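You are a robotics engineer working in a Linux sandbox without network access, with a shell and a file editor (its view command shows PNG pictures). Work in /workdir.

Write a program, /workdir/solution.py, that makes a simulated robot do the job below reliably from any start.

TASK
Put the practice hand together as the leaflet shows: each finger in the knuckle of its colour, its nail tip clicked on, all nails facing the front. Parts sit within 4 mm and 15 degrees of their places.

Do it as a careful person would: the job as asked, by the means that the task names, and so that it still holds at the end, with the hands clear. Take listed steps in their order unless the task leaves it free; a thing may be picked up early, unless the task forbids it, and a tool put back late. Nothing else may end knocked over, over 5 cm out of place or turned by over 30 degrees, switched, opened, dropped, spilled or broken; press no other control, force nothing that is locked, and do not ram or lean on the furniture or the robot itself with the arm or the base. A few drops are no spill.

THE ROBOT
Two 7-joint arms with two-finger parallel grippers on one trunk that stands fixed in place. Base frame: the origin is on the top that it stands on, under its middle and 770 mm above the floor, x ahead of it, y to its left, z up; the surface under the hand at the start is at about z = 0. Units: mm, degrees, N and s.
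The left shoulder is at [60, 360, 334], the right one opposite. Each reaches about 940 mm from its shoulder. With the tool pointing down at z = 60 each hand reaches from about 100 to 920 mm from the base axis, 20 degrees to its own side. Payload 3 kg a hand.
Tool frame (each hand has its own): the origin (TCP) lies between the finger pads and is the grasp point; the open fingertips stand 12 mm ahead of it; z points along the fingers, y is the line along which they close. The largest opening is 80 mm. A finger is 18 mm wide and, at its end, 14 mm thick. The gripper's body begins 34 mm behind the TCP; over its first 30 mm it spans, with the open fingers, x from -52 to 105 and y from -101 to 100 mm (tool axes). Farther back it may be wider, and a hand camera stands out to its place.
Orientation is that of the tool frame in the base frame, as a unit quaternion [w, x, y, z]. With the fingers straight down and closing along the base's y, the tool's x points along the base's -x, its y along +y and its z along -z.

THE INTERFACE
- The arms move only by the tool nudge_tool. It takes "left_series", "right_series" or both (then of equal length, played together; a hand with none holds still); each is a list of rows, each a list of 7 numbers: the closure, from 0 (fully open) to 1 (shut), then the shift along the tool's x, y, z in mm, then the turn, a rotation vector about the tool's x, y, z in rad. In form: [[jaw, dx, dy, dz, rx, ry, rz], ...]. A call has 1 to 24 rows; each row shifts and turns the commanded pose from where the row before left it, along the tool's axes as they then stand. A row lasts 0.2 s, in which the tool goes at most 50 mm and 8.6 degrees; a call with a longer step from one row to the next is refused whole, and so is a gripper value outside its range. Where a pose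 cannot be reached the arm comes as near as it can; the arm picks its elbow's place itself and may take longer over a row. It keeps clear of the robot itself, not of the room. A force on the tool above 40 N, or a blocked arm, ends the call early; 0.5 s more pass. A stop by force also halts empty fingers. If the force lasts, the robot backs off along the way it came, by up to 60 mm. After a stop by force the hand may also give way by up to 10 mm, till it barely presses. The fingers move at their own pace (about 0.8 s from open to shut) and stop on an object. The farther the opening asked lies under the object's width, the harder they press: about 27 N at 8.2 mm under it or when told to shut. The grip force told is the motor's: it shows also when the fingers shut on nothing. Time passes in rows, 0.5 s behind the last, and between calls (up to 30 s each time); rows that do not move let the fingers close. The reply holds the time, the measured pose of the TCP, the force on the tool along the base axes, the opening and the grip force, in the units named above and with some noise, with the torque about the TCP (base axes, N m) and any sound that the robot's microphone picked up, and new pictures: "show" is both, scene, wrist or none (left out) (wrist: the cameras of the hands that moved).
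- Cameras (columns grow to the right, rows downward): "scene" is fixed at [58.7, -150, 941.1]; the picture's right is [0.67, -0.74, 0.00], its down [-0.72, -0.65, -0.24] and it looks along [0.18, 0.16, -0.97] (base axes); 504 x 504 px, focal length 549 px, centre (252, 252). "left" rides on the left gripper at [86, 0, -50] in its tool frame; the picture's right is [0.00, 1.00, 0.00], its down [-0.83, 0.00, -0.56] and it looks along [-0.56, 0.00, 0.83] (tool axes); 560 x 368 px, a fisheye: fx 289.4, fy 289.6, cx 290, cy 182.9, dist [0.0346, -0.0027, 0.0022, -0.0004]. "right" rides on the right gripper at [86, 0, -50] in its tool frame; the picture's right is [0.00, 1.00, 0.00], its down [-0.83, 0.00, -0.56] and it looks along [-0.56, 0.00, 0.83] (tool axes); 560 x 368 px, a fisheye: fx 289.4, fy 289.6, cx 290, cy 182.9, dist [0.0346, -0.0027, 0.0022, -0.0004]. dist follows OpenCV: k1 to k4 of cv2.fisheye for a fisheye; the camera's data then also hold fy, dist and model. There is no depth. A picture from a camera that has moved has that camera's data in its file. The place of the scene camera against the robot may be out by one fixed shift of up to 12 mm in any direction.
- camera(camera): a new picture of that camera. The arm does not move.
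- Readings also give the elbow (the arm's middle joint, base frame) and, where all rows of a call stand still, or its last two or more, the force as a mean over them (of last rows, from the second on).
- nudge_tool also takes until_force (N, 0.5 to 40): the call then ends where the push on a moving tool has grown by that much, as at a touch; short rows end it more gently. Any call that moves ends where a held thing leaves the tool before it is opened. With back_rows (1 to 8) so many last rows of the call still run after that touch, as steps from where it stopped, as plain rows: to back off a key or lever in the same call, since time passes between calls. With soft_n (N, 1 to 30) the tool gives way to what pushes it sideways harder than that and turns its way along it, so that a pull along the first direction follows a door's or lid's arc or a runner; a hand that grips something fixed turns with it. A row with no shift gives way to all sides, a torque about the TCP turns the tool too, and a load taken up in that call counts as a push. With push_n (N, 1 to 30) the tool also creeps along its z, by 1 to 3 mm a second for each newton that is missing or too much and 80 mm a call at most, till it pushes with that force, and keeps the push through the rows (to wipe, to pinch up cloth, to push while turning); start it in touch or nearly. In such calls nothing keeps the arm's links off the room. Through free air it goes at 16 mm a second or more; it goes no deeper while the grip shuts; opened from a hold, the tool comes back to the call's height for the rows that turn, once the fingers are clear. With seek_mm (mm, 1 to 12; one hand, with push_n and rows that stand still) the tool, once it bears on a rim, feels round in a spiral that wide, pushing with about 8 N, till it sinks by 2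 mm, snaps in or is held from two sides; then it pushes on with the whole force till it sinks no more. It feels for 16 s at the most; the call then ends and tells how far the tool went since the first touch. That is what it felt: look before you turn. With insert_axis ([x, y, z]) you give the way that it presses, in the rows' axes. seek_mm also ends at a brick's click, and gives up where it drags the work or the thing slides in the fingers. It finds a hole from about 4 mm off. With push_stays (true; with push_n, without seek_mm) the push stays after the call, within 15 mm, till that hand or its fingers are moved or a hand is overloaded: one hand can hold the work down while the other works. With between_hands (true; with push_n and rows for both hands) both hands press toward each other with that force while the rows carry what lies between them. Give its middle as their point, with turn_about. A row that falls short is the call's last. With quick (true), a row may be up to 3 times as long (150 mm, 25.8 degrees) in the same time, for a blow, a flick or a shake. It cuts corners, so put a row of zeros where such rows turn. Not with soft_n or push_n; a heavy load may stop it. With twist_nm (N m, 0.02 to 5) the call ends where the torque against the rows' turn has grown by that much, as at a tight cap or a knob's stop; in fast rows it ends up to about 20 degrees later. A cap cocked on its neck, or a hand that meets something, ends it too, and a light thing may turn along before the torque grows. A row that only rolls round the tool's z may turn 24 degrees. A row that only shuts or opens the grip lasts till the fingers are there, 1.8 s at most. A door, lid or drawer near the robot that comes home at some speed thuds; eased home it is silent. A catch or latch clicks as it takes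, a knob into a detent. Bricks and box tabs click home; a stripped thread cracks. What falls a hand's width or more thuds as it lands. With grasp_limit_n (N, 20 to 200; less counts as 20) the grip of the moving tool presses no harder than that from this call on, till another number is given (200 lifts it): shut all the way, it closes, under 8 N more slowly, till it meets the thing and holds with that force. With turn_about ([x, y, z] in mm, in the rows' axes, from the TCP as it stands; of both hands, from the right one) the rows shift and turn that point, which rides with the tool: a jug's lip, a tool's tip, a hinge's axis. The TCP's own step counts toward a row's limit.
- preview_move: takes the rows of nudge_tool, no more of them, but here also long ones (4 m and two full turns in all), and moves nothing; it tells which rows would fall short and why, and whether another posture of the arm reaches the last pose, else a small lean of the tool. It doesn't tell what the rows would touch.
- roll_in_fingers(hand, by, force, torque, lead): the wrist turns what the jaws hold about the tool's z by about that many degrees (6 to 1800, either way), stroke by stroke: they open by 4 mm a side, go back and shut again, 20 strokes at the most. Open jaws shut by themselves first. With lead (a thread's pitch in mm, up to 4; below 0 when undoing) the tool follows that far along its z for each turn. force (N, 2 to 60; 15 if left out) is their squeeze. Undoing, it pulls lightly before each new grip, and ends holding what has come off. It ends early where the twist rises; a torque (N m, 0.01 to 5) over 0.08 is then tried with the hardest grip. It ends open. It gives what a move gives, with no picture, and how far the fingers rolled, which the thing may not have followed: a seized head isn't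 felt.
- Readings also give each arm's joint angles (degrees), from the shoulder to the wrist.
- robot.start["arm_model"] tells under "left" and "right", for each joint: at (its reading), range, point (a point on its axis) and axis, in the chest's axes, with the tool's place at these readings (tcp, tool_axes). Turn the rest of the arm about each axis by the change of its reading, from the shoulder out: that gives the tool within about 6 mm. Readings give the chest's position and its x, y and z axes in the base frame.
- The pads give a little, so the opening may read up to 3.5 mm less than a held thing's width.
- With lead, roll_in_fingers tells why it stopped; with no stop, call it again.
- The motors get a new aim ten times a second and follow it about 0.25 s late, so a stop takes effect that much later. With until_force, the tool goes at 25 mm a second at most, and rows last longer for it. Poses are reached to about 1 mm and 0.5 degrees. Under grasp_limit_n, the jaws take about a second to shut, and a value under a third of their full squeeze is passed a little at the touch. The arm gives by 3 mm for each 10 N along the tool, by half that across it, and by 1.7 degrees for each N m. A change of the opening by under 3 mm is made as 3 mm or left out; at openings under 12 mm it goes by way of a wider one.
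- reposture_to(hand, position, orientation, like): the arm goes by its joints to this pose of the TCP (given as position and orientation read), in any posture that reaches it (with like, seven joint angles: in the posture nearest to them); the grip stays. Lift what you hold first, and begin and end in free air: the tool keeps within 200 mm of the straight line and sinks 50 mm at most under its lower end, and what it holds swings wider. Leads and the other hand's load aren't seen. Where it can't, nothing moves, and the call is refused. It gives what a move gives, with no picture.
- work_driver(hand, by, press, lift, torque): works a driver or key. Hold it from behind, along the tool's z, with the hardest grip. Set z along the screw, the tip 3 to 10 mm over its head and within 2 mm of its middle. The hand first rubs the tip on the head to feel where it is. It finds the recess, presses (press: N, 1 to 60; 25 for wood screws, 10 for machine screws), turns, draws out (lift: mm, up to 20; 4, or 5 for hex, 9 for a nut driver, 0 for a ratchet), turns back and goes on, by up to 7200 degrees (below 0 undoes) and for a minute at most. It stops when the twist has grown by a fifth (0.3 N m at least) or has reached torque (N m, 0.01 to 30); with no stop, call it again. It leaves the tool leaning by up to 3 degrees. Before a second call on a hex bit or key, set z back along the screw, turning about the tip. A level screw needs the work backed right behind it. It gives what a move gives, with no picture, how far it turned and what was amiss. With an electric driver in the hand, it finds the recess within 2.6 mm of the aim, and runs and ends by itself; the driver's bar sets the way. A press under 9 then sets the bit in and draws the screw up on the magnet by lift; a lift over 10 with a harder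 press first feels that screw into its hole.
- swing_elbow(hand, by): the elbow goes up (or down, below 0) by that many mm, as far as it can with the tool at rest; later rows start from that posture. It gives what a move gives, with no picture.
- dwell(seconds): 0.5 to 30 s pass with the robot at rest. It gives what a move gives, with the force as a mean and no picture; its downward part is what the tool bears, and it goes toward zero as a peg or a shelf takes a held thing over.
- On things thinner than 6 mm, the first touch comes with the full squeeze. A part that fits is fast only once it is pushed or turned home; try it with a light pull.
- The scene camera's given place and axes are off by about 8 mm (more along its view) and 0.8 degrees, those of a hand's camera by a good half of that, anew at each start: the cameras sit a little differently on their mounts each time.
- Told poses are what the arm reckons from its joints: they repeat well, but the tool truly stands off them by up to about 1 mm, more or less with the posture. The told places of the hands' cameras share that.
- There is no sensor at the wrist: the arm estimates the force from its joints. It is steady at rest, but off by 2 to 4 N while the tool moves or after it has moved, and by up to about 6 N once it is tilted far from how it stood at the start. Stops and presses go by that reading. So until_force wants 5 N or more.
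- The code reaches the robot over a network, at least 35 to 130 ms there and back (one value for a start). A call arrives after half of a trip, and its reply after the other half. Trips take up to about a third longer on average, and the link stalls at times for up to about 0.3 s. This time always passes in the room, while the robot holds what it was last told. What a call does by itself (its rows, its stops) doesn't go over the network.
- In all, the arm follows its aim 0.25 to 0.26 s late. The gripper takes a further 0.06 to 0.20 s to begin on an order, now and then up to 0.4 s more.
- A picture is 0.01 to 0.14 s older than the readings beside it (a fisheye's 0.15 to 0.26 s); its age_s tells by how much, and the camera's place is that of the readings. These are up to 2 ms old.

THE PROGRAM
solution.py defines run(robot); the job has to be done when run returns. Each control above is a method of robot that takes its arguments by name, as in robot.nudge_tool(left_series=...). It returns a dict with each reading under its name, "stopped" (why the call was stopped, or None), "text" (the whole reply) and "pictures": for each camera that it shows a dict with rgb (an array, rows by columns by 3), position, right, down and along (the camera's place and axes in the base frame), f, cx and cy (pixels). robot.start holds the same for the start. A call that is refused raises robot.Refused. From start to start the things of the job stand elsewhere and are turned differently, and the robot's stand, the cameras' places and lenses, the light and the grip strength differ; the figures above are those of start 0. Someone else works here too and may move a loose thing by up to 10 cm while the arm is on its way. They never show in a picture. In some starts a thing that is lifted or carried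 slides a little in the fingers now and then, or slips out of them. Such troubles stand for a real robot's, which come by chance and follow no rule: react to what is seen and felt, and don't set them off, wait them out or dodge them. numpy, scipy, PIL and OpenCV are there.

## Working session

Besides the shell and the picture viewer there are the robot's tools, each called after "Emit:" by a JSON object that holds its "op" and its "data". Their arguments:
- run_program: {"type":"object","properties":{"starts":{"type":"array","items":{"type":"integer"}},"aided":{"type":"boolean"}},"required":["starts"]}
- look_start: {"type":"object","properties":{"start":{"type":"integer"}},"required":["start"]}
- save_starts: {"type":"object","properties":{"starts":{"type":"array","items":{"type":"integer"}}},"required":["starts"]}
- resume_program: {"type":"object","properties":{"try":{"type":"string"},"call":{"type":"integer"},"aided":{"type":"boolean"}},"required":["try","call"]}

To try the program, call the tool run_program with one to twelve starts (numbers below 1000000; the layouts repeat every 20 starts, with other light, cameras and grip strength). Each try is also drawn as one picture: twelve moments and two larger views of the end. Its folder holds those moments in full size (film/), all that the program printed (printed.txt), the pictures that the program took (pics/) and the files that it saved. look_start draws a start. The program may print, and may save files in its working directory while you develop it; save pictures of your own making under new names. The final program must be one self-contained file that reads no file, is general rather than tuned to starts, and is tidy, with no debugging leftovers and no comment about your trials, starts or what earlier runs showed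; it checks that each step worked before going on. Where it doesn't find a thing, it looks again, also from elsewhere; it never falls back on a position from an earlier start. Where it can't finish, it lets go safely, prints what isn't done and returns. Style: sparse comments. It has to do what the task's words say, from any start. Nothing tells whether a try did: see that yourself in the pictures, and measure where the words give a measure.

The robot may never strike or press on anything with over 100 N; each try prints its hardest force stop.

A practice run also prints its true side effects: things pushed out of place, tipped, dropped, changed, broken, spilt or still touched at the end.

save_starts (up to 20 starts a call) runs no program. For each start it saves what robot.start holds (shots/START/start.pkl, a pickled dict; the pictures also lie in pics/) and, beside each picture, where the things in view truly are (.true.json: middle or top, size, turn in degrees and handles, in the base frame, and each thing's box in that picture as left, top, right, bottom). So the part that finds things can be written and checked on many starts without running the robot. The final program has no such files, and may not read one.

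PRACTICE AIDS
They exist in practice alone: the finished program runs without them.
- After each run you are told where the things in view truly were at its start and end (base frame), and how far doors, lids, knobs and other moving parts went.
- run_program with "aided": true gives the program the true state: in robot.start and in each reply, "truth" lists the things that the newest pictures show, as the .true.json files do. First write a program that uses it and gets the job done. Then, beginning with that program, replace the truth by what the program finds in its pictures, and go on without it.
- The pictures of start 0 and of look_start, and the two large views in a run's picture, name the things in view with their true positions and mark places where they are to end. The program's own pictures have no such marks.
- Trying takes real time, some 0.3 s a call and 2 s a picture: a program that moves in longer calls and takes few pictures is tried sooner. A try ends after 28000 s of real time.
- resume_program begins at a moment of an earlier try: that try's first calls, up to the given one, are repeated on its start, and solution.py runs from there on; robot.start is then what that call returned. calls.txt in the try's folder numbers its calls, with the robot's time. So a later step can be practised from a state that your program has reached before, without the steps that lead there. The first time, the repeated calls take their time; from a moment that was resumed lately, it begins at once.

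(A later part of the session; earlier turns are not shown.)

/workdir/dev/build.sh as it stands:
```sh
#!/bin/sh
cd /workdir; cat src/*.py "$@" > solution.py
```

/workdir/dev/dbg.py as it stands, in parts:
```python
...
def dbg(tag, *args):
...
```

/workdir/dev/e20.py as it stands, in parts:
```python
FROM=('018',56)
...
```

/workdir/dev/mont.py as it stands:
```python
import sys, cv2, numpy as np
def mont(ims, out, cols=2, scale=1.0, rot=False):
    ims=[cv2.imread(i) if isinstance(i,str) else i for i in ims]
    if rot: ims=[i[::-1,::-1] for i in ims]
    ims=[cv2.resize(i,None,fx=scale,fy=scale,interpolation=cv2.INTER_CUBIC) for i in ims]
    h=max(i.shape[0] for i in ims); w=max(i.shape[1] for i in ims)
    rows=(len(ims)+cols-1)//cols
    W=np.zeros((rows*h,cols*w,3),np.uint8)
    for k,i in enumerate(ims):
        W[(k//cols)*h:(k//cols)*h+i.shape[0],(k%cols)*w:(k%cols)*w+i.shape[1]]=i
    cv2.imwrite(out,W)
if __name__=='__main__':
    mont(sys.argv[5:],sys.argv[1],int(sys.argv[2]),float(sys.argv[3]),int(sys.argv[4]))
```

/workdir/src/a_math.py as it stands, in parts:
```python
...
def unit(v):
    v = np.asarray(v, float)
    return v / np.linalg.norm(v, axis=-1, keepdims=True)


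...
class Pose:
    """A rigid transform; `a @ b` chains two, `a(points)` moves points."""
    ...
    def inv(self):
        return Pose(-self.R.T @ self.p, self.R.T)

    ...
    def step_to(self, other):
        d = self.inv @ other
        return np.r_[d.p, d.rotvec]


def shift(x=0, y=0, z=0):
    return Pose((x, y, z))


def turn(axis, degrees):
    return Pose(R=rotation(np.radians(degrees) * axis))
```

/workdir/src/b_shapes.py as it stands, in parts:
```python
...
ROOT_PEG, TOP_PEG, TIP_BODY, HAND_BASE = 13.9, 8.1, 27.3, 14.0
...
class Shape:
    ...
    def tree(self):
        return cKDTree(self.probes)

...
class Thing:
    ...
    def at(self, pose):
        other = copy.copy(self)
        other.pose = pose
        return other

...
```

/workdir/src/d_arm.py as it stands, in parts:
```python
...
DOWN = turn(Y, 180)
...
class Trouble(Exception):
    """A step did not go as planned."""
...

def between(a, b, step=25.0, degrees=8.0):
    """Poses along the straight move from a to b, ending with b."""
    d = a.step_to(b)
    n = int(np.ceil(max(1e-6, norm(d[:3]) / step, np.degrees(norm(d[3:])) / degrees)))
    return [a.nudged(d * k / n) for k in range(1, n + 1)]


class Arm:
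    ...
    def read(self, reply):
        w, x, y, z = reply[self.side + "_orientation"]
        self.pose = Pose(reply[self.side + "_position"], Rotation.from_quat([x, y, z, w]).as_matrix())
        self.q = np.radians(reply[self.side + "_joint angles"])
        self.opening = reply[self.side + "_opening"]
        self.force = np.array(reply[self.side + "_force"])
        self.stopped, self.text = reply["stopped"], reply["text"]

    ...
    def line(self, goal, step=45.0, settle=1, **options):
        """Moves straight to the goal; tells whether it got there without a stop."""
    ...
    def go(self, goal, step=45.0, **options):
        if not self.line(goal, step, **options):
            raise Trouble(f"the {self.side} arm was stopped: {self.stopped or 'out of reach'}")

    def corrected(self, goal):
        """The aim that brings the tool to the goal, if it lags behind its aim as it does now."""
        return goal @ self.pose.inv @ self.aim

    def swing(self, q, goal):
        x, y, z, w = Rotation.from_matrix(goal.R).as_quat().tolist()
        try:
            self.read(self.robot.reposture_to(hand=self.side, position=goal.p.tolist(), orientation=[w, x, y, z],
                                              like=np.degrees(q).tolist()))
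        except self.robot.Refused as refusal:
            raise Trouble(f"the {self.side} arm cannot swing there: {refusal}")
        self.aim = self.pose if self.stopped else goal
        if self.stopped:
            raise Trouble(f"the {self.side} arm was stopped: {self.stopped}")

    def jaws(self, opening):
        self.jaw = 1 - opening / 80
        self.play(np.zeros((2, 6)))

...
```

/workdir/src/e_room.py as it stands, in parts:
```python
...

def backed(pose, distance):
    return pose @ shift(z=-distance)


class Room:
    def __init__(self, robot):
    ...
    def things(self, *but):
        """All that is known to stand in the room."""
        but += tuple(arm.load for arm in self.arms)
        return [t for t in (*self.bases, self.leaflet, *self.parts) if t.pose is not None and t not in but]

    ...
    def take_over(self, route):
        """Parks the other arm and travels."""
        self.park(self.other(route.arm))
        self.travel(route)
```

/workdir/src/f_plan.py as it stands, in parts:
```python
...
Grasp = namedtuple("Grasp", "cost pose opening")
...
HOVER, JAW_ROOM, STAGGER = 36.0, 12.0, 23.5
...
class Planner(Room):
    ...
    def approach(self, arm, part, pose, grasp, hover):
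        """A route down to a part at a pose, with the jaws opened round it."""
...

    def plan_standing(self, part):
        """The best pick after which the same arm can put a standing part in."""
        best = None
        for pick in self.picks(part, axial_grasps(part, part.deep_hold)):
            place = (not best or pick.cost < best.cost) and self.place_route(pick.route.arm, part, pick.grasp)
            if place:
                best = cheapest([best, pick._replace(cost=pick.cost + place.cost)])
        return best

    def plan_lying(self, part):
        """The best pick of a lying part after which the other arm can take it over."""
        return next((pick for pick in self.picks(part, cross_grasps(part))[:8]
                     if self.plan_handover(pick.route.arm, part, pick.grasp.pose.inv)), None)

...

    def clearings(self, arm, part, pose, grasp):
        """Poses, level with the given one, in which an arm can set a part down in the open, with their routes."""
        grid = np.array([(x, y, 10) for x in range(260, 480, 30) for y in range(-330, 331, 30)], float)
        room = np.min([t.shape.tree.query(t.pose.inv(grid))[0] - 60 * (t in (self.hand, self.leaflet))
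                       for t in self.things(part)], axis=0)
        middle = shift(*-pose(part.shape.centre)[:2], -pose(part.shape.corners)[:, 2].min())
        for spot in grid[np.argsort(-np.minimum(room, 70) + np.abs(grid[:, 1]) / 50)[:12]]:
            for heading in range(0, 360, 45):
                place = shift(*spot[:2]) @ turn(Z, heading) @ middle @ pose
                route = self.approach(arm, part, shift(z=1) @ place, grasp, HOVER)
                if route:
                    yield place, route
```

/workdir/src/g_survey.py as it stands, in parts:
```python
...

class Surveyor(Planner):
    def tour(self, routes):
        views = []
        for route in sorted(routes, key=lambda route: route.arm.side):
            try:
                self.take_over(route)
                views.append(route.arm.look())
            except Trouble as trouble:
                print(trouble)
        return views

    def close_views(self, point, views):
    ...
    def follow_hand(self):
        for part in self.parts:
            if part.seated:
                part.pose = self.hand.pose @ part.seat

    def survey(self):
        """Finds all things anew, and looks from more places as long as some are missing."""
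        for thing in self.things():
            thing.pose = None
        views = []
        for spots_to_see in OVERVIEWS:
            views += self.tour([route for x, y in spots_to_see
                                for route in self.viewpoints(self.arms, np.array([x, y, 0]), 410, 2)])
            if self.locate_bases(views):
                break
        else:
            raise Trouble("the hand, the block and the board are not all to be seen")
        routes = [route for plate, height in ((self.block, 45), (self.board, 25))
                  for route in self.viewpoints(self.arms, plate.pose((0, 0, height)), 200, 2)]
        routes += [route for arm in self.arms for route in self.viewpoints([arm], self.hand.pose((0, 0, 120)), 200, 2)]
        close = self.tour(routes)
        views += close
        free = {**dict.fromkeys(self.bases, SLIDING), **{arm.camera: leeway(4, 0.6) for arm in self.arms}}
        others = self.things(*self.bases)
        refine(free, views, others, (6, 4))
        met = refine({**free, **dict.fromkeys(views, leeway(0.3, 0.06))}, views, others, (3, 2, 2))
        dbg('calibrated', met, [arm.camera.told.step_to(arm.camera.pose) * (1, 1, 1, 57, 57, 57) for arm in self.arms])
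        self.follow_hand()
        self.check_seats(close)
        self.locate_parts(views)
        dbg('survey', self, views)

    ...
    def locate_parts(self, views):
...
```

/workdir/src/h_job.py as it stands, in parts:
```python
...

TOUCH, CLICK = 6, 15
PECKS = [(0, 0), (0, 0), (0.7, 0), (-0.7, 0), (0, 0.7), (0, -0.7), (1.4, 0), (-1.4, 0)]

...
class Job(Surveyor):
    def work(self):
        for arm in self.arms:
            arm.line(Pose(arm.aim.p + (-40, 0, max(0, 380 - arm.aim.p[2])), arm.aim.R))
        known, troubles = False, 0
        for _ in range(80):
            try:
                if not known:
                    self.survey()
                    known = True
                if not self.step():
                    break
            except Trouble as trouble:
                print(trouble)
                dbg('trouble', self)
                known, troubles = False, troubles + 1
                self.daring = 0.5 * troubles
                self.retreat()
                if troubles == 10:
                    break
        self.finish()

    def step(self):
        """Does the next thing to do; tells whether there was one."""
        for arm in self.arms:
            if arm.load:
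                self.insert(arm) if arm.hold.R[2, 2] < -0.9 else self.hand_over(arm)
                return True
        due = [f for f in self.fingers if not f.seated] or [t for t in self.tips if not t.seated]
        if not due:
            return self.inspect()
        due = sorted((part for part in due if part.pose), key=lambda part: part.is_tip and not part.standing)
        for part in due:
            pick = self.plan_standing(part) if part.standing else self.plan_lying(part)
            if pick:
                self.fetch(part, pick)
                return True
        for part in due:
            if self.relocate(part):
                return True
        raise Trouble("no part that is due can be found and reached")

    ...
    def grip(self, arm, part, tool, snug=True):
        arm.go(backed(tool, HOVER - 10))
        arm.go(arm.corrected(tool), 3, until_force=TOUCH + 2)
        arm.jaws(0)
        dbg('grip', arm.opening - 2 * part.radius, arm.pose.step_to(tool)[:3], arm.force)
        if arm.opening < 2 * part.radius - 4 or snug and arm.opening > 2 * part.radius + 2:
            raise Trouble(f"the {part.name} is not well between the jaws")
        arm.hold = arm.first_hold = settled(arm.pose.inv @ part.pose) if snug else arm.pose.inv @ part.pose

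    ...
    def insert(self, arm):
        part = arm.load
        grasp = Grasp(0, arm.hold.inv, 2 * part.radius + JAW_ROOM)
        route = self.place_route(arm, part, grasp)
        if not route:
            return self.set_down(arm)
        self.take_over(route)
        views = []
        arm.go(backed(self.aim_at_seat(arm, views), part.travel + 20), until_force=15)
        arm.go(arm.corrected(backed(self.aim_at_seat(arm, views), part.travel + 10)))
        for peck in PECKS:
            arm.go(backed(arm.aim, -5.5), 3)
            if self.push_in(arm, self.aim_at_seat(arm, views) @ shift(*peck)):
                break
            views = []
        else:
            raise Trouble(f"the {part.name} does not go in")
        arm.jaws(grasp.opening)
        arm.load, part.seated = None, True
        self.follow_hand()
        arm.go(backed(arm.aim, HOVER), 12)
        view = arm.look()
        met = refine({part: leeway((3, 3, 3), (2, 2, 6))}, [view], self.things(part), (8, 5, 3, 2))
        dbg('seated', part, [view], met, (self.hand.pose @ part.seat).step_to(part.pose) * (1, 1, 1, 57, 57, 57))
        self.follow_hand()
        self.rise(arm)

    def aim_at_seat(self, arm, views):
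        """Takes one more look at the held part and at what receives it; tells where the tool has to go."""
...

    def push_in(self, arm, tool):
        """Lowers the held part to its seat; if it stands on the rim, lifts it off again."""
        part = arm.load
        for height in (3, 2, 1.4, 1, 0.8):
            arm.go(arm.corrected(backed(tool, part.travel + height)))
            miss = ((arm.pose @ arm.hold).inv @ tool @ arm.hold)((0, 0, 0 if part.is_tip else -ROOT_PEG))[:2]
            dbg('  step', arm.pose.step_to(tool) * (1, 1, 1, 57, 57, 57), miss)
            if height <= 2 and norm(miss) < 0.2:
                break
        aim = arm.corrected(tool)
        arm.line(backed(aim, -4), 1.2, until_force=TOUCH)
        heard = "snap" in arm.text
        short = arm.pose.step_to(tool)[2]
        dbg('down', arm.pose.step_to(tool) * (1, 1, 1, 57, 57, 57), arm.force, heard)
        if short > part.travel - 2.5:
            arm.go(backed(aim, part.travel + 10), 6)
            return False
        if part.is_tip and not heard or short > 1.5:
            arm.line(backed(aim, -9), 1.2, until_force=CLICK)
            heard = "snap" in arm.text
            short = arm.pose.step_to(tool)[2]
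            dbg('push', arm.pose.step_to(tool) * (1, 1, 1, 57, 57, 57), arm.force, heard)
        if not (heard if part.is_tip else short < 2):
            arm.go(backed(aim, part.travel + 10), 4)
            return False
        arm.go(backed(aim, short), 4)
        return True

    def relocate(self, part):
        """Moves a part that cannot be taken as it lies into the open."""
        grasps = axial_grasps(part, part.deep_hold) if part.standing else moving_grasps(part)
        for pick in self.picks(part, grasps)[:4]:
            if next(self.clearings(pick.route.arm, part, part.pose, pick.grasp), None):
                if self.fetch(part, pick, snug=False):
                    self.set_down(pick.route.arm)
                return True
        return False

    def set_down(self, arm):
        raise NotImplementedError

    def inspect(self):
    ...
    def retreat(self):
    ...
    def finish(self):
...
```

Emit:
{"op": "resume_program", "data": {"try": "018_start20", "call": 273}}

```text
start 20: the program ran to its end; ended at 441 s after 46 calls; force stops 0; side effects: wj ring tip is still touched; picture: runs/020_start20/film.png
truly, at the start (base frame, mm): practice hand middle [256.0, 20.0, 66.0], turned -91.0 degrees; practice thumb middle [354.0, 272.0, 29.0], turned -91.0 degrees; practice index finger middle [329.0, 164.0, 40.0], turned -123.0 degrees; practice middle finger middle [284.0, 260.0, 45.0], turned -95.0 degrees; practice ring finger middle [341.0, 218.0, 42.0], turned -78.0 degrees; practice little finger middle [272.0, 205.0, 34.0], turned -113.0 degrees; red nail tip middle [249.0, -212.0, 31.0], turned -118.0 degrees; yellow nail tip middle [287.0, -240.0, 20.0], turned 167.0 degrees; green nail tip middle [245.0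, -278.0, 21.0], turned -127.0 degrees; blue nail tip middle [318.0, -201.0, 31.0], turned -111.0 degrees; purple nail tip middle [293.0, -308.0, 31.0], turned -89.0 degrees; practice hand leaflet middle [597.0, -126.0, 133.0], turned -103.0 degrees; nail tip board middle [277.0, -248.0, 9.0], turned -103.0 degrees
truly, at the end (base frame, mm): practice hand middle [256.0, 20.0, 66.0], turned -92.0 degrees; practice thumb middle [258.0, 89.0, 98.0], turned -92.0 degrees; practice index finger middle [257.0, 59.0, 147.0], turned -91.0 degrees; practice middle finger middle [256.0, 31.0, 156.0], turned -92.0 degrees; practice ring finger middle [256.0, 4.0, 150.0], turned -92.0 degrees; practice little finger middle [255.0, -21.0, 133.0], turned -92.0 degrees; red nail tip middle [249.0, -212.0, 31.0], turned -118.0 degrees; yellow nail tip middle [287.0, -240.0, 20.0], turned 167.0 degrees; green nail tip middle [245.0, -278.0, 21.0], turned -127.0 degrees; blue nail tip middle [259.0, -3.0, 205.0], turned -88.0 degrees; purple nail tip middle [293.0, -308.0, 31.0], turned -89.0 degrees; finger block middle [312.0, 225.0, 10.0], turned -103.0 degrees; nail tip board middle [277.0, -248.0, 9.0], turned -103.0 degrees; practice hand leaflet middle [597.0, -126.0, 133.0], turned -103.0 degrees
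0.07  0.04] [-0.6  1.3  0.5] False None
x+.2 [-0.31 -0.18 25.   -0.1  -0.01  0.03] [-0.6  1.3  0.7] False None
x+.2 [-0.31 -0.18 25.   -0.1  -0.01  0.03] [-0.6  1.3  0.6] False None
x+.2 [-0.31 -0.18 25.   -0.1  -0.01  0.03] [-0.5  1.3  0.5] False None
x+.2 [-0.31 -0.18 25.   -0.1  -0.01  0.03] [-0.5  1.3  0.5] False None
x+.2 [-0.31 -0.18 25.   -0.1  -0.01  0.03] [-0.7  1.3  0.4] False None
x+.2 [-1.52 -0.11 25.08 -0.1  -0.01  0.03] [-0.2  0.7  0.5] False None
x-.2 [-1.52 -0.01 25.08 -0.1  -0.01  0.03] [-0.2  0.7  0.5] False None
x-.2 [-1.52 -0.01 25.08 -0.1  -0.01  0.03] [-0.3  0.7  0.5] False None
x-.2 [-0.59 -0.19 24.87 -0.1  -0.01  0.03] [ 1.   0.4 -0.1] False None
x-.2 [-0.59 -0.19 24.87 -0.1  -0.01  0.03] [ 0.9  0.4 -0. ] False None
x-.2 [-0.59 -0.19 24.87 -0.1  -0.01  0.03] [ 0.9  0.4 -0.1] False None
x-.2 [-0.59 -0.19 24.87 -0.1  -0.01  0.03] [ 0.9  0.5 -0.1] False None
x-.2 [-0.59 -0.19 24.87 -0.1  -0.01  0.03] [ 0.9  0.4 -0.1] False None
x-.2 [ 0.43 -0.57 24.78 -0.1  -0.01  0.03] [ 1.   1.7 -1.1] False None
z+2 [ 0.62 -0.67 22.89 -0.1  -0.01  0.03] [ 0.   1.4 -1.4] False None
z+2 [ 0.02 -0.3  20.81 -0.1  -0.01  0.03] [ 0.  -0.2 -1.2] False None
z+2 [ 0.17 -0.4  19.32 -0.1  -0.01  0.03] [ 1.   0.5 -0.8] False None
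z+2 [ 0.49 -0.51 17.14 -0.1  -0.01  0.03] [-0.8  0.5 -2.8] False None
z+2 [ 0.4  -0.52 15.12 -0.1  -0.01  0.03] [ 0.1  0.2 -1.3] False None
again [ 0.17 -0.32 15.3  -0.1  -0.01  0.03] [ 0.7  1.  -0.7] False None
again [ 0.19 -0.34 15.3  -0.02  0.07  0.04] [-0.8  1.2 -2.1] False None
again [ 0.68 -0.53 15.55 -0.02  0.07  0.04] [ 0.   0.4 -1.2] False None
off [ 0.29 -2.74 11.7  -0.1  -0.01  0.03] [-0.7 -0.4 -1.5] False None
0 [ 0.23 -2.85 10.29 -0.1  -0.01  0.03] [ 0.9  1.3 -0.9] False None
1 [ 0.22 -2.85 10.39 -0.1  -0.01  0.03] [ 0.9  1.2 -0.9] False None
2 [ 0.42 -2.65  9.4  -0.1  -0.01  0.03] [ 0.5  0.1 -3. ] False None
3 [ 0.39 -2.75  8.7  -0.1  -0.01  0.03] [ 0.9  1.4 -2.6] False None
4 [ 0.6  -2.75  8.62 -0.1  -0.01  0.03] [ 1.3  0.9 -4.4] False None
5 [ 0.33 -2.76  8.59 -0.1   0.15  0.03] [ 1.4  0.9 -7.7] False None
6 [ 0.33 -2.76  8.59 -0.1   0.15  0.03] [ 1.5  0.9 -7.8] False None
7 [ 0.72 -2.95  8.63 -0.1   0.16 -0.05] [ 1.8  1.  -9.4] False None
8 [ 0.82 -2.96  8.53 -0.02  0.08 -0.04] [  1.9   0.9 -11.4] False None
9 [ 1.36 -3.24  8.39 -0.1   0.16 -0.05] [  1.9   1.  -13.4] False None
10 [ 1.36 -3.24  8.39 -0.1   0.16 -0.05] [  1.9   1.  -13.4] False None
11 [ 1.29 -3.11  8.25  0.38  0.32  0.06] [  0.7   0.6 -15.8] False None
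```

```bash
cd /workdir; grep -E " down | finger#" runs/018*/log.txt | tail -18 | cut -c1-140
```

```text
c264 t385 r319 finger#50 ring finger 0.82 [-0.31  0.21 -0.01 -0.13 -0.28 -0.64]
c267 t387 r323 finger#53 ring finger 0.77 [-0.35  0.4  -0.02 -0.23 -0.31 -0.88]
c271 t391 r328 finger#56 ring finger 0.78 [-0.29  0.47  0.05 -0.33 -0.29 -1.18]
c274 t395 r332 down [ 0.64 -1.43  6.8   0.46 -0.08  0.06] [ 0.7 -0.3  2.8] False
c278 t398 r336 finger#59 ring finger 0.81 [-0.53  0.69 -0.02 -0.64 -0.48 -0.35]
c283 t404 r342 down [ 0.24  0.12  6.59  0.18  0.16 -0.04] [1.  1.3 2. ] False
c287 t407 r347 finger#62 ring finger 0.83 [-0.73  0.9  -0.03 -0.79 -0.67 -0.23]
c293 t414 r354 down [ 0.35 -0.14  6.24 -0.07  0.09 -0.02] [0.  0.2 3. ] False
c297 t417 r359 finger#65 ring finger 0.80 [ 0.03  0.68 -0.01 -0.6   0.08 -0.16]
c303 t424 r367 down [ 0.41 -0.26  6.46 -0.1   0.29  0.06] [0.6 0.1 3.5] False
c307 t427 r372 finger#68 ring finger 0.74 [-0.13  0.62 -0.   -0.62 -0.1  -0.73]
c313 t434 r380 down [ 0.34 -0.68  6.4   0.33  0.32 -0.05] [ 1.  -0.1  3. ] False
c317 t437 r385 finger#71 ring finger 0.75 [-0.49  0.97  0.01 -0.92 -0.47 -0.09]
c321 t442 r391 down [-0.04 -0.83  6.62 -0.13 -0.11  0.24] [ 0.4 -0.3  2.5] False
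c325 t445 r396 finger#74 ring finger 0.66 [-0.22  0.77 -0.03 -0.74 -0.15 -0.11]
c331 t452 r404 down [ 0.36 -0.66  6.39  0.29  0.07 -0.09] [1.2 0.5 3. ] False
c335 t456 r409 finger#77 ring finger 0.73 [-0.48  0.7   0.01 -0.66 -0.46 -0.33]
c341 t462 r417 down [ 0.01  0.46  7.01 -0.07  0.34 -0.28] [ 1.7 -0.6  2.8] False
```

```bash
cd /workdir; python3 - <<'EOF'
import re
s=open('src/h_job.py').read()
a=s.index("    def push_in(self"); b=s.index("    def relocate(self")
s=s[:a]+'''    def push_in(self, arm, tool):
        """Lowers the held part to its seat; if it does not go home, lifts it off again."""
        part = arm.load
        foot = arm.hold((0, 0, 0 if part.is_tip else -ROOT_PEG))
        aim = arm.line_up(tool, [part.travel + height for height in (5, 3, 1.2)], foot)
        arm.line(backed(aim, -5), 1.2, until_force=CLICK if part.is_tip else TOUCH)
        heard, short = "snap" in arm.text, arm.pose.step_to(tool)[2]
        dbg('down', arm.pose.step_to(tool) * (1, 1, 1, 57, 57, 57), arm.force, heard)
        if not heard and 1.5 < short < part.travel - 2:
            arm.line(backed(aim, -9), 1.2, until_force=CLICK / 2)
            heard, short = "snap" in arm.text, arm.pose.step_to(tool)[2]
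            dbg('push', arm.pose.step_to(tool) * (1, 1, 1, 57, 57, 57), arm.force, heard)
        if not heard and short > 1.5:
            arm.go(backed(aim, part.travel + 6), 4)
            return False
        arm.go(backed(aim, short), 4)
        return True

'''+s[b:]
s=s.replace('''        arm.go(arm.corrected(backed(self.aim_at_seat(arm, views), part.travel + 10)))
        for peck in PECKS:
            arm.go(backed(arm.aim, -5.5), 3)
''','''        arm.go(backed(self.aim_at_seat(arm, views), part.travel + 7), 6, until_force=15)
        for peck in PECKS:
''')
s=s.replace('''        arm.go(backed(tool, HOVER - 10))
        arm.go(arm.corrected(tool), 3, until_force=TOUCH + 2)
''','''        arm.go(arm.line_up(tool, (HOVER - 5, HOVER - 10), np.zeros(3)), 3, until_force=TOUCH + 2)
''')
s=s.replace("TOUCH, CLICK = 6, 15","TOUCH, CLICK = 6, 18")
s=s.replace("PECKS = [(0, 0), (0, 0), (0.7, 0), (-0.7, 0), (0, 0.7), (0, -0.7), (1.4, 0), (-1.4, 0)]","PECKS = [(0, 0), (0, 0), (0.8, 0), (-0.8, 0), (0, 0.8), (0, -0.8), (1.6, 0), (-1.6, 0)]")
a=s.index("    def work(self"); b=s.index("    def step(self")
s=s[:a]+'''    def work(self):
        for arm in self.arms:
            arm.line(Pose(arm.aim.p + (-40, 0, max(0, 380 - arm.aim.p[2])), arm.aim.R))
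        self.assemble()
        self.finish()

    def assemble(self):
        troubles = 0
        for _ in range(80):
            try:
                if not self.surveyed:
                    self.survey()
                if not self.step():
                    return
            except Trouble as trouble:
                print(trouble)
                dbg('trouble', self)
                self.surveyed, troubles = False, troubles + 1
                self.daring = 0.5 * troubles
                self.retreat()
                if troubles == 10:
                    return

'''+s[b:]
s=s.replace('''        raise NotImplementedError
''','''        """Puts the held part on the table, in the open."""
        part, grasp = arm.load, Grasp(0, arm.hold.inv, min(80, arm.opening + JAW_ROOM))
        route = self.clearing(arm, part, grasp)
        dbg('set down', part.name, route and route.poses[-1].p)
        if not route:
            raise Trouble(f"there is no room to put the {part.name} down")
        high, hover, tool = route.poses
        self.take_over(route)
        arm.go(hover, until_force=15)
        arm.line(backed(tool, -1), 3, until_force=TOUCH)
        arm.jaws(grasp.opening)
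        arm.load, part.pose, self.surveyed = None, arm.pose @ arm.hold, False
        arm.go(hover, 8, settle=0)
        arm.go(high)
''')
s=s.replace("if next(self.clearings(pick.route.arm, part, part.pose, pick.grasp), None):","if self.clearing(pick.route.arm, part, pick.grasp):")
open('src/h_job.py','w').write(s)

s=open('src/d_arm.py').read()
a=s.index("    def corrected(self"); b=s.index("    def swing(self")
s=s[:a]+'''    def line_up(self, goal, distances, point):
        """Nears the goal along its z, taking out the sideways miss of a point of the tool. Returns the aim."""
        aim = goal
        for distance in distances:
            self.go(backed(aim, distance), 5, settle=0, until_force=15)
            aim = aim @ Pose(0.5 * (point - (goal.inv @ self.pose)(point)) * (1, 1, 0))
            dbg('  step', self.pose.step_to(goal) * (1, 1, 1, 57, 57, 57), (point - (goal.inv @ self.pose)(point))[:2])
        return aim

'''+s[b:]
s=s.replace('''def between(a, b''','''def backed(pose, distance):
    return pose @ shift(z=-distance)


def between(a, b''')
open('src/d_arm.py','w').write(s)
s=open('src/e_room.py').read()
s=s.replace('''def backed(pose, distance):
    return pose @ shift(z=-distance)


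''','')
open('src/e_room.py','w').write(s)

s=open('src/f_plan.py').read()
a=s.index("    def clearings(self")
s=s[:a]+'''    def clearing(self, arm, part, grasp):
        """A route on which an arm can set a part down in the open: upright if held by its top, else lying."""
        pose = DOWN @ grasp.pose.inv
        axis = pose.R[:, 2]
        level = Z if axis[2] > 0.8 else unit(axis * (1, 1, 0))
        pose = Pose(R=Rotation.align_vectors([level], [axis])[0].as_matrix()) @ pose
        pose = shift(*-pose(part.shape.centre)[:2], 0.5 - pose(part.shape.corners)[:, 2].min()) @ pose
        grid = np.array([(x, y, 10) for x in range(260, 480, 30) for y in range(-330, 331, 30)], float)
        room = np.min([t.shape.tree.query(t.pose.inv(grid))[0] - 60 * (t in (self.hand, self.leaflet))
                       for t in self.things(part)], axis=0)
        fallback = None
        for spot in grid[np.argsort(-np.minimum(room, 70) + np.abs(grid[:, 1]) / 50)[:12]]:
            for heading in self.random.permutation(range(0, 360, 45)):
                moved = part.at(shift(*spot[:2]) @ turn(Z, heading) @ pose)
                route = self.approach(arm, part, moved.pose, grasp, HOVER)
                if route and self.plan(moved):
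                    return route
                fallback = fallback or route
        return fallback
'''
open('src/f_plan.py','w').write(s)
s=open('src/g_survey.py').read()
s=s.replace('''class Surveyor(Planner):
''','''class Surveyor(Planner):
    surveyed = False

''').replace('''        self.locate_parts(views)
        dbg('survey\'''','''        self.locate_parts(views)
        self.surveyed = True
        dbg('survey\'''')
open('src/g_survey.py','w').write(s)
EOF
grep -n "corrected" src/*
```

```text
(no output)
```

```bash
cd /workdir; python3 - <<'EOF'
s=open('src/f_plan.py').read()
s=s.replace('''    def clearing(self, arm, part, grasp):
        """A route on which an arm can set a part down in the open: upright if held by its top, else lying."""''','''    def clearings(self, arm, part, grasp):
        """Routes on which an arm can set a part down in the open: upright if held by its top, else lying."""''')
s=s.replace("        fallback = None\n","")
a=s.index("                moved = part.at(shift(*spot")
s=s[:a]+'''                route = self.approach(arm, part, shift(*spot[:2]) @ turn(Z, heading) @ pose, grasp, HOVER)
                if route:
                    yield route
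'''
s=s.replace('''    def plan_standing(self''','''    def plan(self, part):
        return self.plan_standing(part) if part.standing else self.plan_lying(part)

    def plan_standing(self''')
open('src/f_plan.py','w').write(s)
s=open('src/h_job.py').read()
s=s.replace("pick = self.plan_standing(part) if part.standing else self.plan_lying(part)","pick = self.plan(part)")
s=s.replace("if self.clearing(pick.route.arm, part, pick.grasp):","if next(self.clearings(pick.route.arm, part, pick.grasp), None):")
s=s.replace('''        route = self.clearing(arm, part, grasp)
        dbg('set down', part.name, route and route.poses[-1].p)
        if not route:
            raise Trouble(f"there is no room to put the {part.name} down")
''','''        routes = list(itertools.islice(self.clearings(arm, part, grasp), 8))
        if not routes:
            raise Trouble(f"there is no room to put the {part.name} down")
        route = next((route for route in routes if self.plan(part.at(route.poses[-1] @ arm.hold))), routes[0])
        dbg('set down', part.name, route.poses[-1].p)
''')
open('src/h_job.py','w').write(s)
EOF
cat > dev/e21.py <<'EOF'
FROM=('018',45)
def SETUP(job):
    _STATE['strict'] = True
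    job.surveyed=True; job.follow_hand()
    job.work=lambda:(job.assemble(),job.finish())
EOF
sh dev/build.sh dev/dbg.py dev/e21.py
```

```text
(no output)
```

Emit:
{"op": "resume_program", "data": {"try": "018_start20", "call": 245}}

```text
start 20: the program ran to its end; ended at 852 s after 323 calls; force stops 0; side effects: none; picture: runs/021_start20/film.png
truly, at the start (base frame, mm): practice hand middle [256.0, 20.0, 66.0], turned -91.0 degrees; practice thumb middle [354.0, 272.0, 29.0], turned -91.0 degrees; practice index finger middle [329.0, 164.0, 40.0], turned -123.0 degrees; practice middle finger middle [284.0, 260.0, 45.0], turned -95.0 degrees; practice ring finger middle [341.0, 218.0, 42.0], turned -78.0 degrees; practice little finger middle [272.0, 205.0, 34.0], turned -113.0 degrees; red nail tip middle [249.0, -212.0, 31.0], turned -118.0 degrees; yellow nail tip middle [287.0, -240.0, 20.0], turned 167.0 degrees; green nail tip middle [245.0, -278.0, 21.0], turned -127.0 degrees; blue nail tip middle [318.0, -201.0, 31.0], turned -111.0 degrees; purple nail tip middle [293.0, -308.0, 31.0], turned -89.0 degrees; practice hand leaflet middle [597.0, -126.0, 133.0], turned -103.0 degrees; nail tip board middle [277.0, -248.0, 9.0], turned -103.0 degrees
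truly, at the end (base frame, mm): practice hand middle [256.0, 20.0, 66.0], turned -92.0 degrees; practice thumb middle [258.0, 91.0, 98.0], turned -92.0 degrees; practice index finger middle [257.0, 59.0, 147.0], turned -91.0 degrees; practice middle finger middle [256.0, 31.0, 156.0], turned -92.0 degrees; practice ring finger middle [255.0, 4.0, 150.0], turned -92.0 degrees; practice little finger middle [255.0, -23.0, 133.0], turned -91.0 degrees; red nail tip middle [258.0, 110.0, 125.0], turned -90.0 degrees; yellow nail tip middle [257.0, 64.0, 192.0], turned -93.0 degrees; green nail tip middle [256.0, 31.0, 206.0], turned -92.0 degrees; blue nail tip middle [255.0, 0.0, 197.0], turned -88.0 degrees; purple nail tip middle [253.0, -35.0, 170.0], turned -92.0 degrees; finger block middle [312.0, 225.0, 10.0], turned -103.0 degrees; nail tip board middle [277.0, -248.0, 9.0], turned -103.0 degrees; practice hand leaflet middle [597.0, -126.0, 133.0], turned -103.0 degrees
the ring finger has left its place
the index finger has left its place
the little finger has left its place
the thumb finger has left its place
the index nail tip has left its place
the thumb nail tip has left its place
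the hand is not complete
lution.py", line 1420, in assemble
    if not self.step():
           ~~~~~~~~~^^
  File "solution.py", line 1439, in step
    return self.inspect()
           ~~~~~~~~~~~~^^
  File "solution.py", line 1631, in inspect
    raise Trouble("the hand is not complete")
<run_path>.Trouble: the hand is not complete

During handling of the above exception, another exception occurred:

Traceback (most recent call last):
  File "solution.py", line 1738, in run
    job.work()
    ~~~~~~~~^^
  File "solution.py", line 1772, in <lambda>
    job.work=lambda:(job.assemble(),job.finish())
                     ~~~~~~~~~~~~^^
  File "solution.py", line 1424, in assemble
    dbg('trouble', self)
    ~~~^^^^^^^^^^^^^^^^^
  File "solution.py", line 1706, in dbg
    if _STATE.get('strict'): raise SystemError('strict stop')
                             ^^^^^^^^^^^^^^^^^^^^^^^^^^^^^^^^
SystemError: strict stop
```

```bash
cd /workdir; grep -vE "load#|  step" runs/021*/log.txt | cut -c1-150
```

```text
c0 t0 r203 fetch ring nail tip left 0.64 True
c6 t365 r210 shares ring nail tip 0.73 0.61
c9 t374 r214 fit#0 ring nail tip 0.80 [-0.54  0.05  0.39  0.02 -0.03  2.68]
c13 t379 r216 grip 0.20 [-0.26  0.39 -0.23] [ 0.5 -0.1  2.4]
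c20 t386 r224 hand#3 practice hand 0.66 [ 0.17  0.06  0.06  0.01  0.   -0.07]
c20 t386 r224 finger#4 ring finger 0.82 [-0.69  0.2  -0.03 -0.14 -0.62 -0.16]
c23 t388 r228 hand#6 practice hand 0.66 [-0.01  0.2   0.02 -0.01 -0.    0.04]
c23 t388 r228 finger#7 ring finger 0.78 [-0.61  0.01 -0.03 -0.03 -0.55 -0.36]
c26 t391 r232 hand#9 practice hand 0.60 [-0.11 -0.31  0.06  0.02  0.02 -0.15]
c26 t391 r232 finger#10 ring finger 0.78 [-0.57  0.3  -0.04 -0.21 -0.48 -0.69]
c30 t397 r239   !nudge_tool ['heard: snap']
c30 t397 r239 down [ 0.76 -0.36 -0.45  0.34  0.05  0.33] [ 0.2  1.1 10.6] True
c35 t401 r243 seated#11 ring nail tip 0.70 [-1.37 -0.02 -0.76 -0.27 -0.75  1.86]
c36 t402 r244 fetch little nail tip left 0.86 True
c40 t409 r250 shares little nail tip 0.84 0.38
c43 t419 r256 fit#12 little nail tip 0.76 [ 0.01 -0.23  0.01  0.19  0.31  1.16]
c47 t425 r258 grip 0.00 [ 0.18 -0.2  -0.59] [ 0.7 -0.9  1.6]
c51 t429 r264 set down little nail tip [440.14 180.12  16.91]
c91 t508 r319 bases ['finger block', 'nail tip board', 'practice hand']
c91 t508 r320 bases met 0.63
c124 t562 r351 calibrated 0.81 [array([-2.66, -3.56, 10.3 , -0.2 ,  0.38,  0.43]), array([ 1.15, -0.92, -7.03, -0.  ,  0.27,  0.21])]
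c124 t562 r351 shares middle finger 0.69 0.79
c124 t562 r351 shares ring finger 0.70 0.70
c124 t562 r351 shares index finger 0.68 0.88
c124 t562 r351 shares little finger 0.68 0.68
c124 t562 r352 shares thumb finger 0.68 0.85
c124 t562 r352 shares ring nail tip 0.78 0.82
c124 t562 r355 parts 4 4 0
c124 t562 r355 survey#14 
     practice hand [256.2  20.6  65.7] z1.00 yaw-91 
     finger block [312.4 224.5  10.2] z1.00 yaw77 
     nail tip board [ 277.  -248.1    5.6] z1.00 yaw77 
     leaflet [ 600.1 -123.1  132.5] z1.00 yaw-103 
     middle finger [256.5  31.6 156.8] z1.00 yaw-91 
     ring finger [255.8   4.2 150.7] z0.99 yaw-91 
     index finger [257.1  59.2 147.6] z0.99 yaw-91 
     little finger [255.2 -21.  133.3] z0.97 yaw-91 
     thumb finger [257.8  89.4  98.2] z0.84 yaw-91 
     middle nail tip [ 245.6 -278.2   21.9] z-0.00 yaw-122 
     ring nail tip [255.4  -0.7 197.9] z0.99 yaw-91 
     index nail tip [ 287.2 -240.3   21.9] z-0.00 yaw171 
     little nail tip [440.4 179.8  19.9] z1.00 yaw-109 
     thumb nail tip [ 249.1 -212.4   32.2] z1.00 yaw-114
c124 t562 r356 fetch little nail tip right 1.42 True
c128 t572 r362 shares little nail tip 0.66 0.20
c131 t582 r368 fit#15 little nail tip 0.71 [-0.35  0.17 -0.45 -0.17  0.15  0.93]
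c135 t588 r370 grip 0.30 [ 0.73  0.23 -0.45] [-2.1 -0.4  0.4]
c142 t595 r379 hand#18 practice hand 0.59 [-0.62  0.32  0.04 -0.01 -0.01  0.03]
c142 t595 r379 finger#19 little finger 0.77 [ 1.44 -0.65 -0.06  0.64  1.67 -0.02]
c145 t599 r385 hand#21 practice hand 0.74 [-1.37 -0.61  0.12  0.03 -0.01 -0.09]
c145 t599 r385 finger#22 little finger 0.59 [ 2.56 -0.12 -0.11  0.11  3.01 -0.12]
c148 t602 r389 hand#24 practice hand 0.68 [-0.13  0.14 -0.03 -0.01  0.01  0.04]
c148 t602 r389 finger#25 little finger 0.61 [ 2.74 -0.17 -0.19  0.09  2.71  0.05]
c152 t607 r398   !nudge_tool ['heard: snap']
c152 t607 r398 down [ 0.62  0.85 -0.95 -0.28 -0.05  0.07] [-1.6 -4.5 13.2] True
c157 t612 r403 seated#26 little nail tip 0.39 [ 2.61 -1.3   1.95  0.69 -0.2  -2.05]
c158 t613 r405 fetch thumb nail tip left 3.64 True
c164 t625 r412 shares thumb nail tip 0.80 0.61
c167 t634 r417 fit#27 thumb nail tip 0.78 [-0.22  0.04 -0.18  0.27  0.03 -4.39]
c171 t640 r420 grip 0.00 [ 0.01  0.1  -0.41] [0.8 0.6 2. ]
c180 t653 r433 hand#30 practice hand 0.53 [ 0.39  0.63  0.09 -0.08  0.01 -0.15]
c180 t653 r434 finger#31 thumb finger 0.68 [ 0.3  -0.23 -0.01  0.46  0.26 -0.36]
c183 t656 r439 hand#33 practice hand 0.59 [ 0.2  -0.25  0.06 -0.    0.01 -0.04]
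c183 t656 r439 finger#34 thumb finger 0.69 [-0.05  0.01 -0.12  0.3  -0.01 -0.85]
c186 t659 r444 hand#36 practice hand 0.62 [ 0.08 -0.12 -0.03  0.03 -0.    0.  ]
c186 t659 r444 finger#37 thumb finger 0.68 [-0.04  0.08 -0.17  0.24  0.08  0.03]
c190 t665 r453   !nudge_tool ['heard: snap']
c190 t665 r453 down [ 0.48 -0.14 -1.65  0.11 -0.04 -0.33] [ 1.7  8.8 13. ] True
c195 t669 r457 seated#38 thumb nail tip 0.54 [-0.65  0.65 -2.34  0.39 -0.58  0.15]
c196 t670 r459 fetch middle nail tip left 0.77 False
c202 t678 r465 shares middle nail tip 0.71 0.70
c205 t688 r470 fit#39 middle nail tip 0.84 [ 0.    0.36 -0.05  0.59 -1.33 -2.5 ]
c209 t694 r473 grip -1.00 [ 0.05  0.14 -0.25] [ 0.8 -1.2  1.6]
c213 t698 r479 handover middle nail tip 0.99 [400.17   6.12 272.07] [400.   -17.32 287.32]
c224 t713 r493 fit#41 middle nail tip 0.72 [-1.5   0.21 -0.46 -0.21  0.89  0.74]
c228 t718 r497 grip 0.10 [-0.62 -0.45 -0.37] [ 1.2 -2.9 -0.2]
c238 t732 r512 hand#44 practice hand 0.55 [ 0.64  0.68 -0.06 -0.01  0.   -0.03]
c238 t732 r512 finger#45 middle finger 0.70 [ 1.89 -0.37 -0.06  0.34  1.62  0.08]
c241 t735 r517 hand#47 practice hand 0.48 [ 0.67  0.16 -0.08  0.    0.    0.08]
c241 t735 r517 finger#48 middle finger 0.74 [ 1.23 -0.73 -0.06  0.64  1.04 -0.2 ]
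c244 t738 r522 hand#50 practice hand 0.55 [ 0.07 -0.09 -0.01  0.   -0.    0.07]
c244 t738 r522 finger#51 middle finger 0.71 [ 1.02 -0.68 -0.05  0.58  0.84 -0.  ]
c248 t744 r530   !nudge_tool ['heard: snap']
c248 t744 r530 down [ 0.54  0.15 -1.87 -0.06  0.14  0.01] [-0.1 -0.4  8.9] True
c253 t748 r534 seated#52 middle nail tip 0.74 [ 0.06 -0.48 -1.97 -0.16 -0.09  0.35]
c254 t749 r536 fetch index nail tip left 1.24 False
c260 t761 r541 shares index nail tip 0.71 0.66
c263 t771 r546 fit#53 index nail tip 0.83 [-0.06 -0.11  0.08 -0.05 -0.37 -0.97]
c267 t777 r548 grip -1.20 [0.23 0.1  0.24] [ 0.4 -0.4  1.8]
c271 t781 r552 handover index nail tip 1.39 [399.92   5.41 273.68] [400.   -17.32 287.32]
c282 t795 r564 fit#55 index nail tip 0.74 [ 0.26 -0.19  1.01  0.35 -0.19 -2.55]
c286 t801 r568 grip -0.20 [-0.29  0.21  0.07] [-1.3 -2.  -1.6]
c296 t813 r580 hand#58 practice hand 0.56 [-0.83 -0.99  0.04  0.01 -0.    0.12]
c296 t813 r580 finger#59 index finger 0.65 [ 1.16  0.38 -0.   -0.37  1.09 -0.48]
c299 t818 r585 hand#61 practice hand 0.55 [-1.3  -0.99  0.08  0.01 -0.    0.09]
c299 t818 r585 finger#62 index finger 0.61 [ 2.32  1.52 -0.09 -1.31  2.29  0.01]
c302 t820 r590 hand#64 practice hand 0.52 [-0.53 -0.27  0.    0.01 -0.    0.08]
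c302 t820 r590 finger#65 index finger 0.58 [ 2.82  1.91 -0.13 -1.33  2.64 -0.12]
c306 t827 r598   !nudge_tool ['heard: snap']
c306 t827 r598 down [-0.53 -0.08 -1.21  0.18  0.09  0.26] [-1.3 -1.9  8.8] True
c311 t831 r602 seated#66 index nail tip 0.76 [ 3.56  1.4  -1.47 -1.68  2.12 -1.95]
c323 t852 r615 shares middle finger 0.54 0.30
c323 t852 r615 shares ring finger 0.50 0.23
c323 t852 r615 shares index finger 0.29 0.16
c323 t852 r615 shares little finger 0.48 0.20
c323 t852 r615 shares thumb finger 0.48 0.44
c323 t852 r615 shares middle nail tip 0.52 0.27
c323 t852 r615 shares ring nail tip 0.70 0.51
c323 t852 r615 shares index nail tip 0.32 0.34
c323 t852 r615 shares little nail tip 0.67 0.43
c323 t852 r615 shares thumb nail tip 0.46 0.59
c323 t852 r615 end
```

View /workdir/runs/021_start20/film.png

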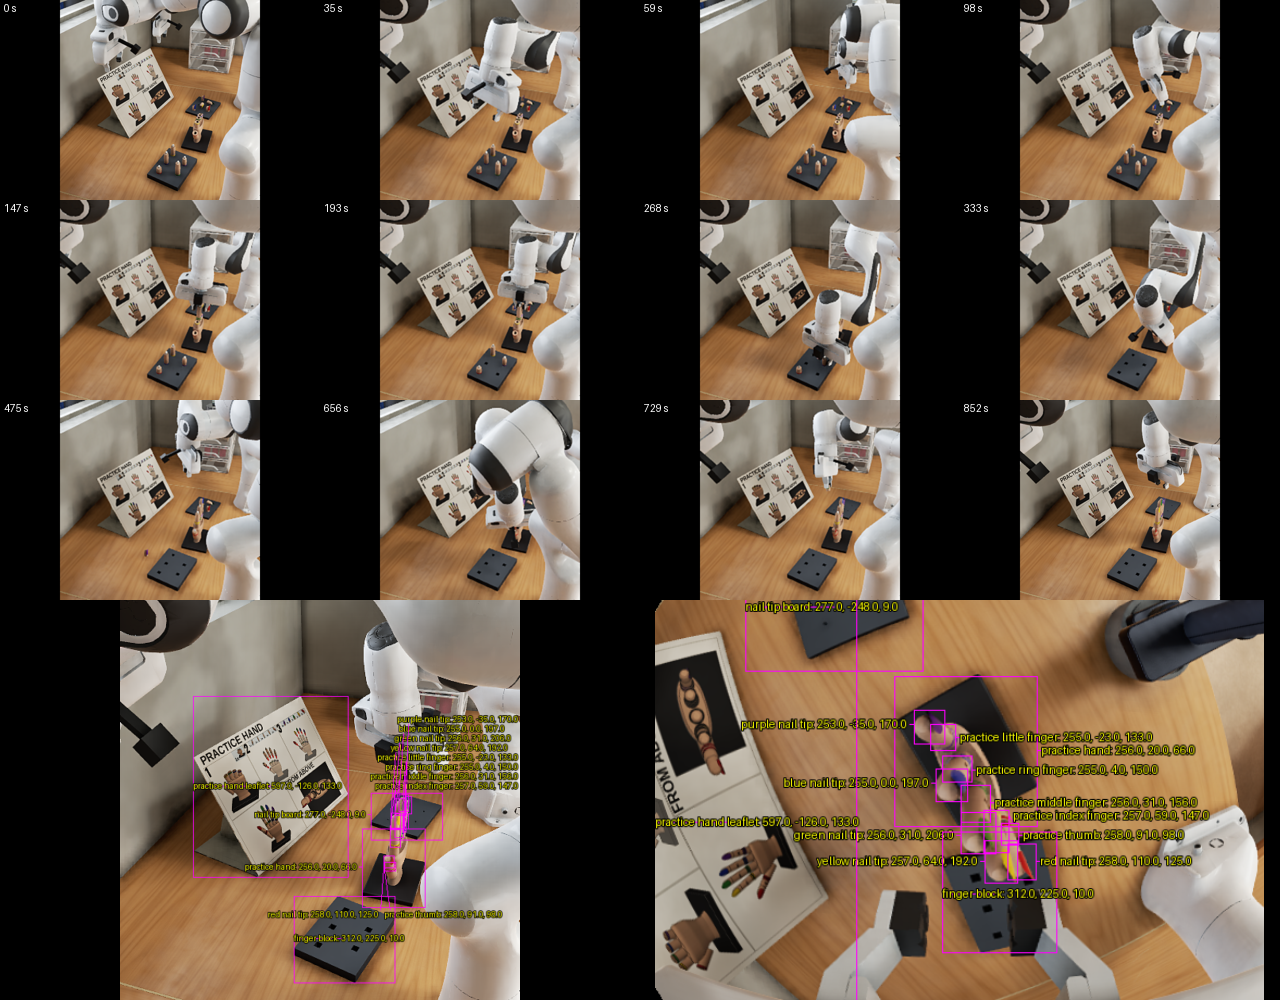

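```bash
cd /workdir; grep calibrated runs/018*/log.txt; ls runs/021*/pics | tail -6; ls runs/021*/film; cat runs/021*/pics/$(ls runs/021*/pics | grep json | tail -1) | head -c 600; ls shots/0 shots/0/pics 2>/dev/null | head; python3 dev/mont.py v/a.png 2 1.3 1 $(ls runs/021*/pics/*.png | tail -2)
```

```text
c63 t99 r77 calibrated 0.72 [array([-2.3 , -3.83, 10.05, -0.24,  0.35,  0.4 ]), array([ 1.38, -0.84, -6.96,  0.01,  0.22,  0.25])]
609_right.json
609_right.png
616_left.json
616_left.png
621_right.json
621_right.png
00_0s.png
01_35s.png
02_59s.png
03_98s.png
04_147s.png
05_193s.png
06_268s.png
07_333s.png
08_475s.png
09_656s.png
10_729s.png
11_852s.png
{"position": [221.5, -38.2, 361.7], "right": [-0.8657, 0.5006, -0.0041], "down": [0.4712, 0.8176, 0.3309], "along": [0.169, 0.2845, -0.9437], "f": 289.4, "cx": 290.0, "cy": 182.9, "fy": 289.6, "dist": [0.0346, -0.0027, 0.0022, -0.0004], "model": "fisheye", "age_s": 0.214}shots/0:
pics
start.pkl

shots/0/pics:
000_left.json
000_left.png
000_left.true.json
000_right.json
000_right.png
```

View /workdir/v/a.png

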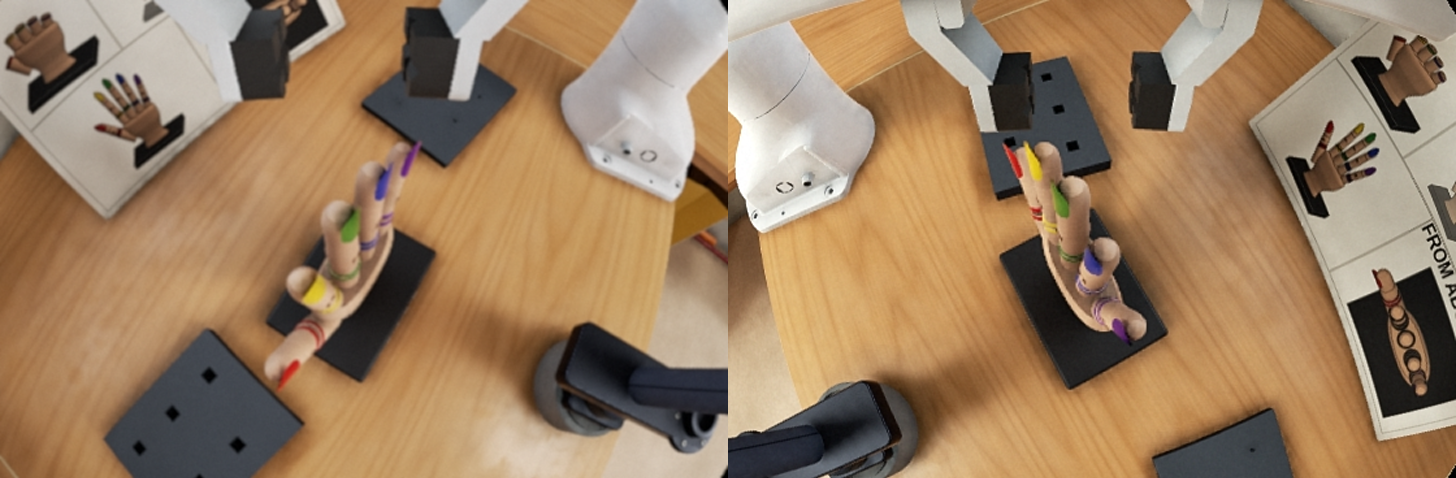

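```bash
cd /workdir; python3 dev/mont.py v/a.png 4 1.0 0 runs/021*/s058_hand.jpg runs/021*/s059_finger.jpg runs/021*/s064_hand.jpg runs/021*/s065_finger.jpg runs/021*/s018_hand.jpg runs/021*/s024_hand.jpg runs/021*/s025_finger.jpg runs/021*/s026_seated.jpg
```

```text
(no output)
```

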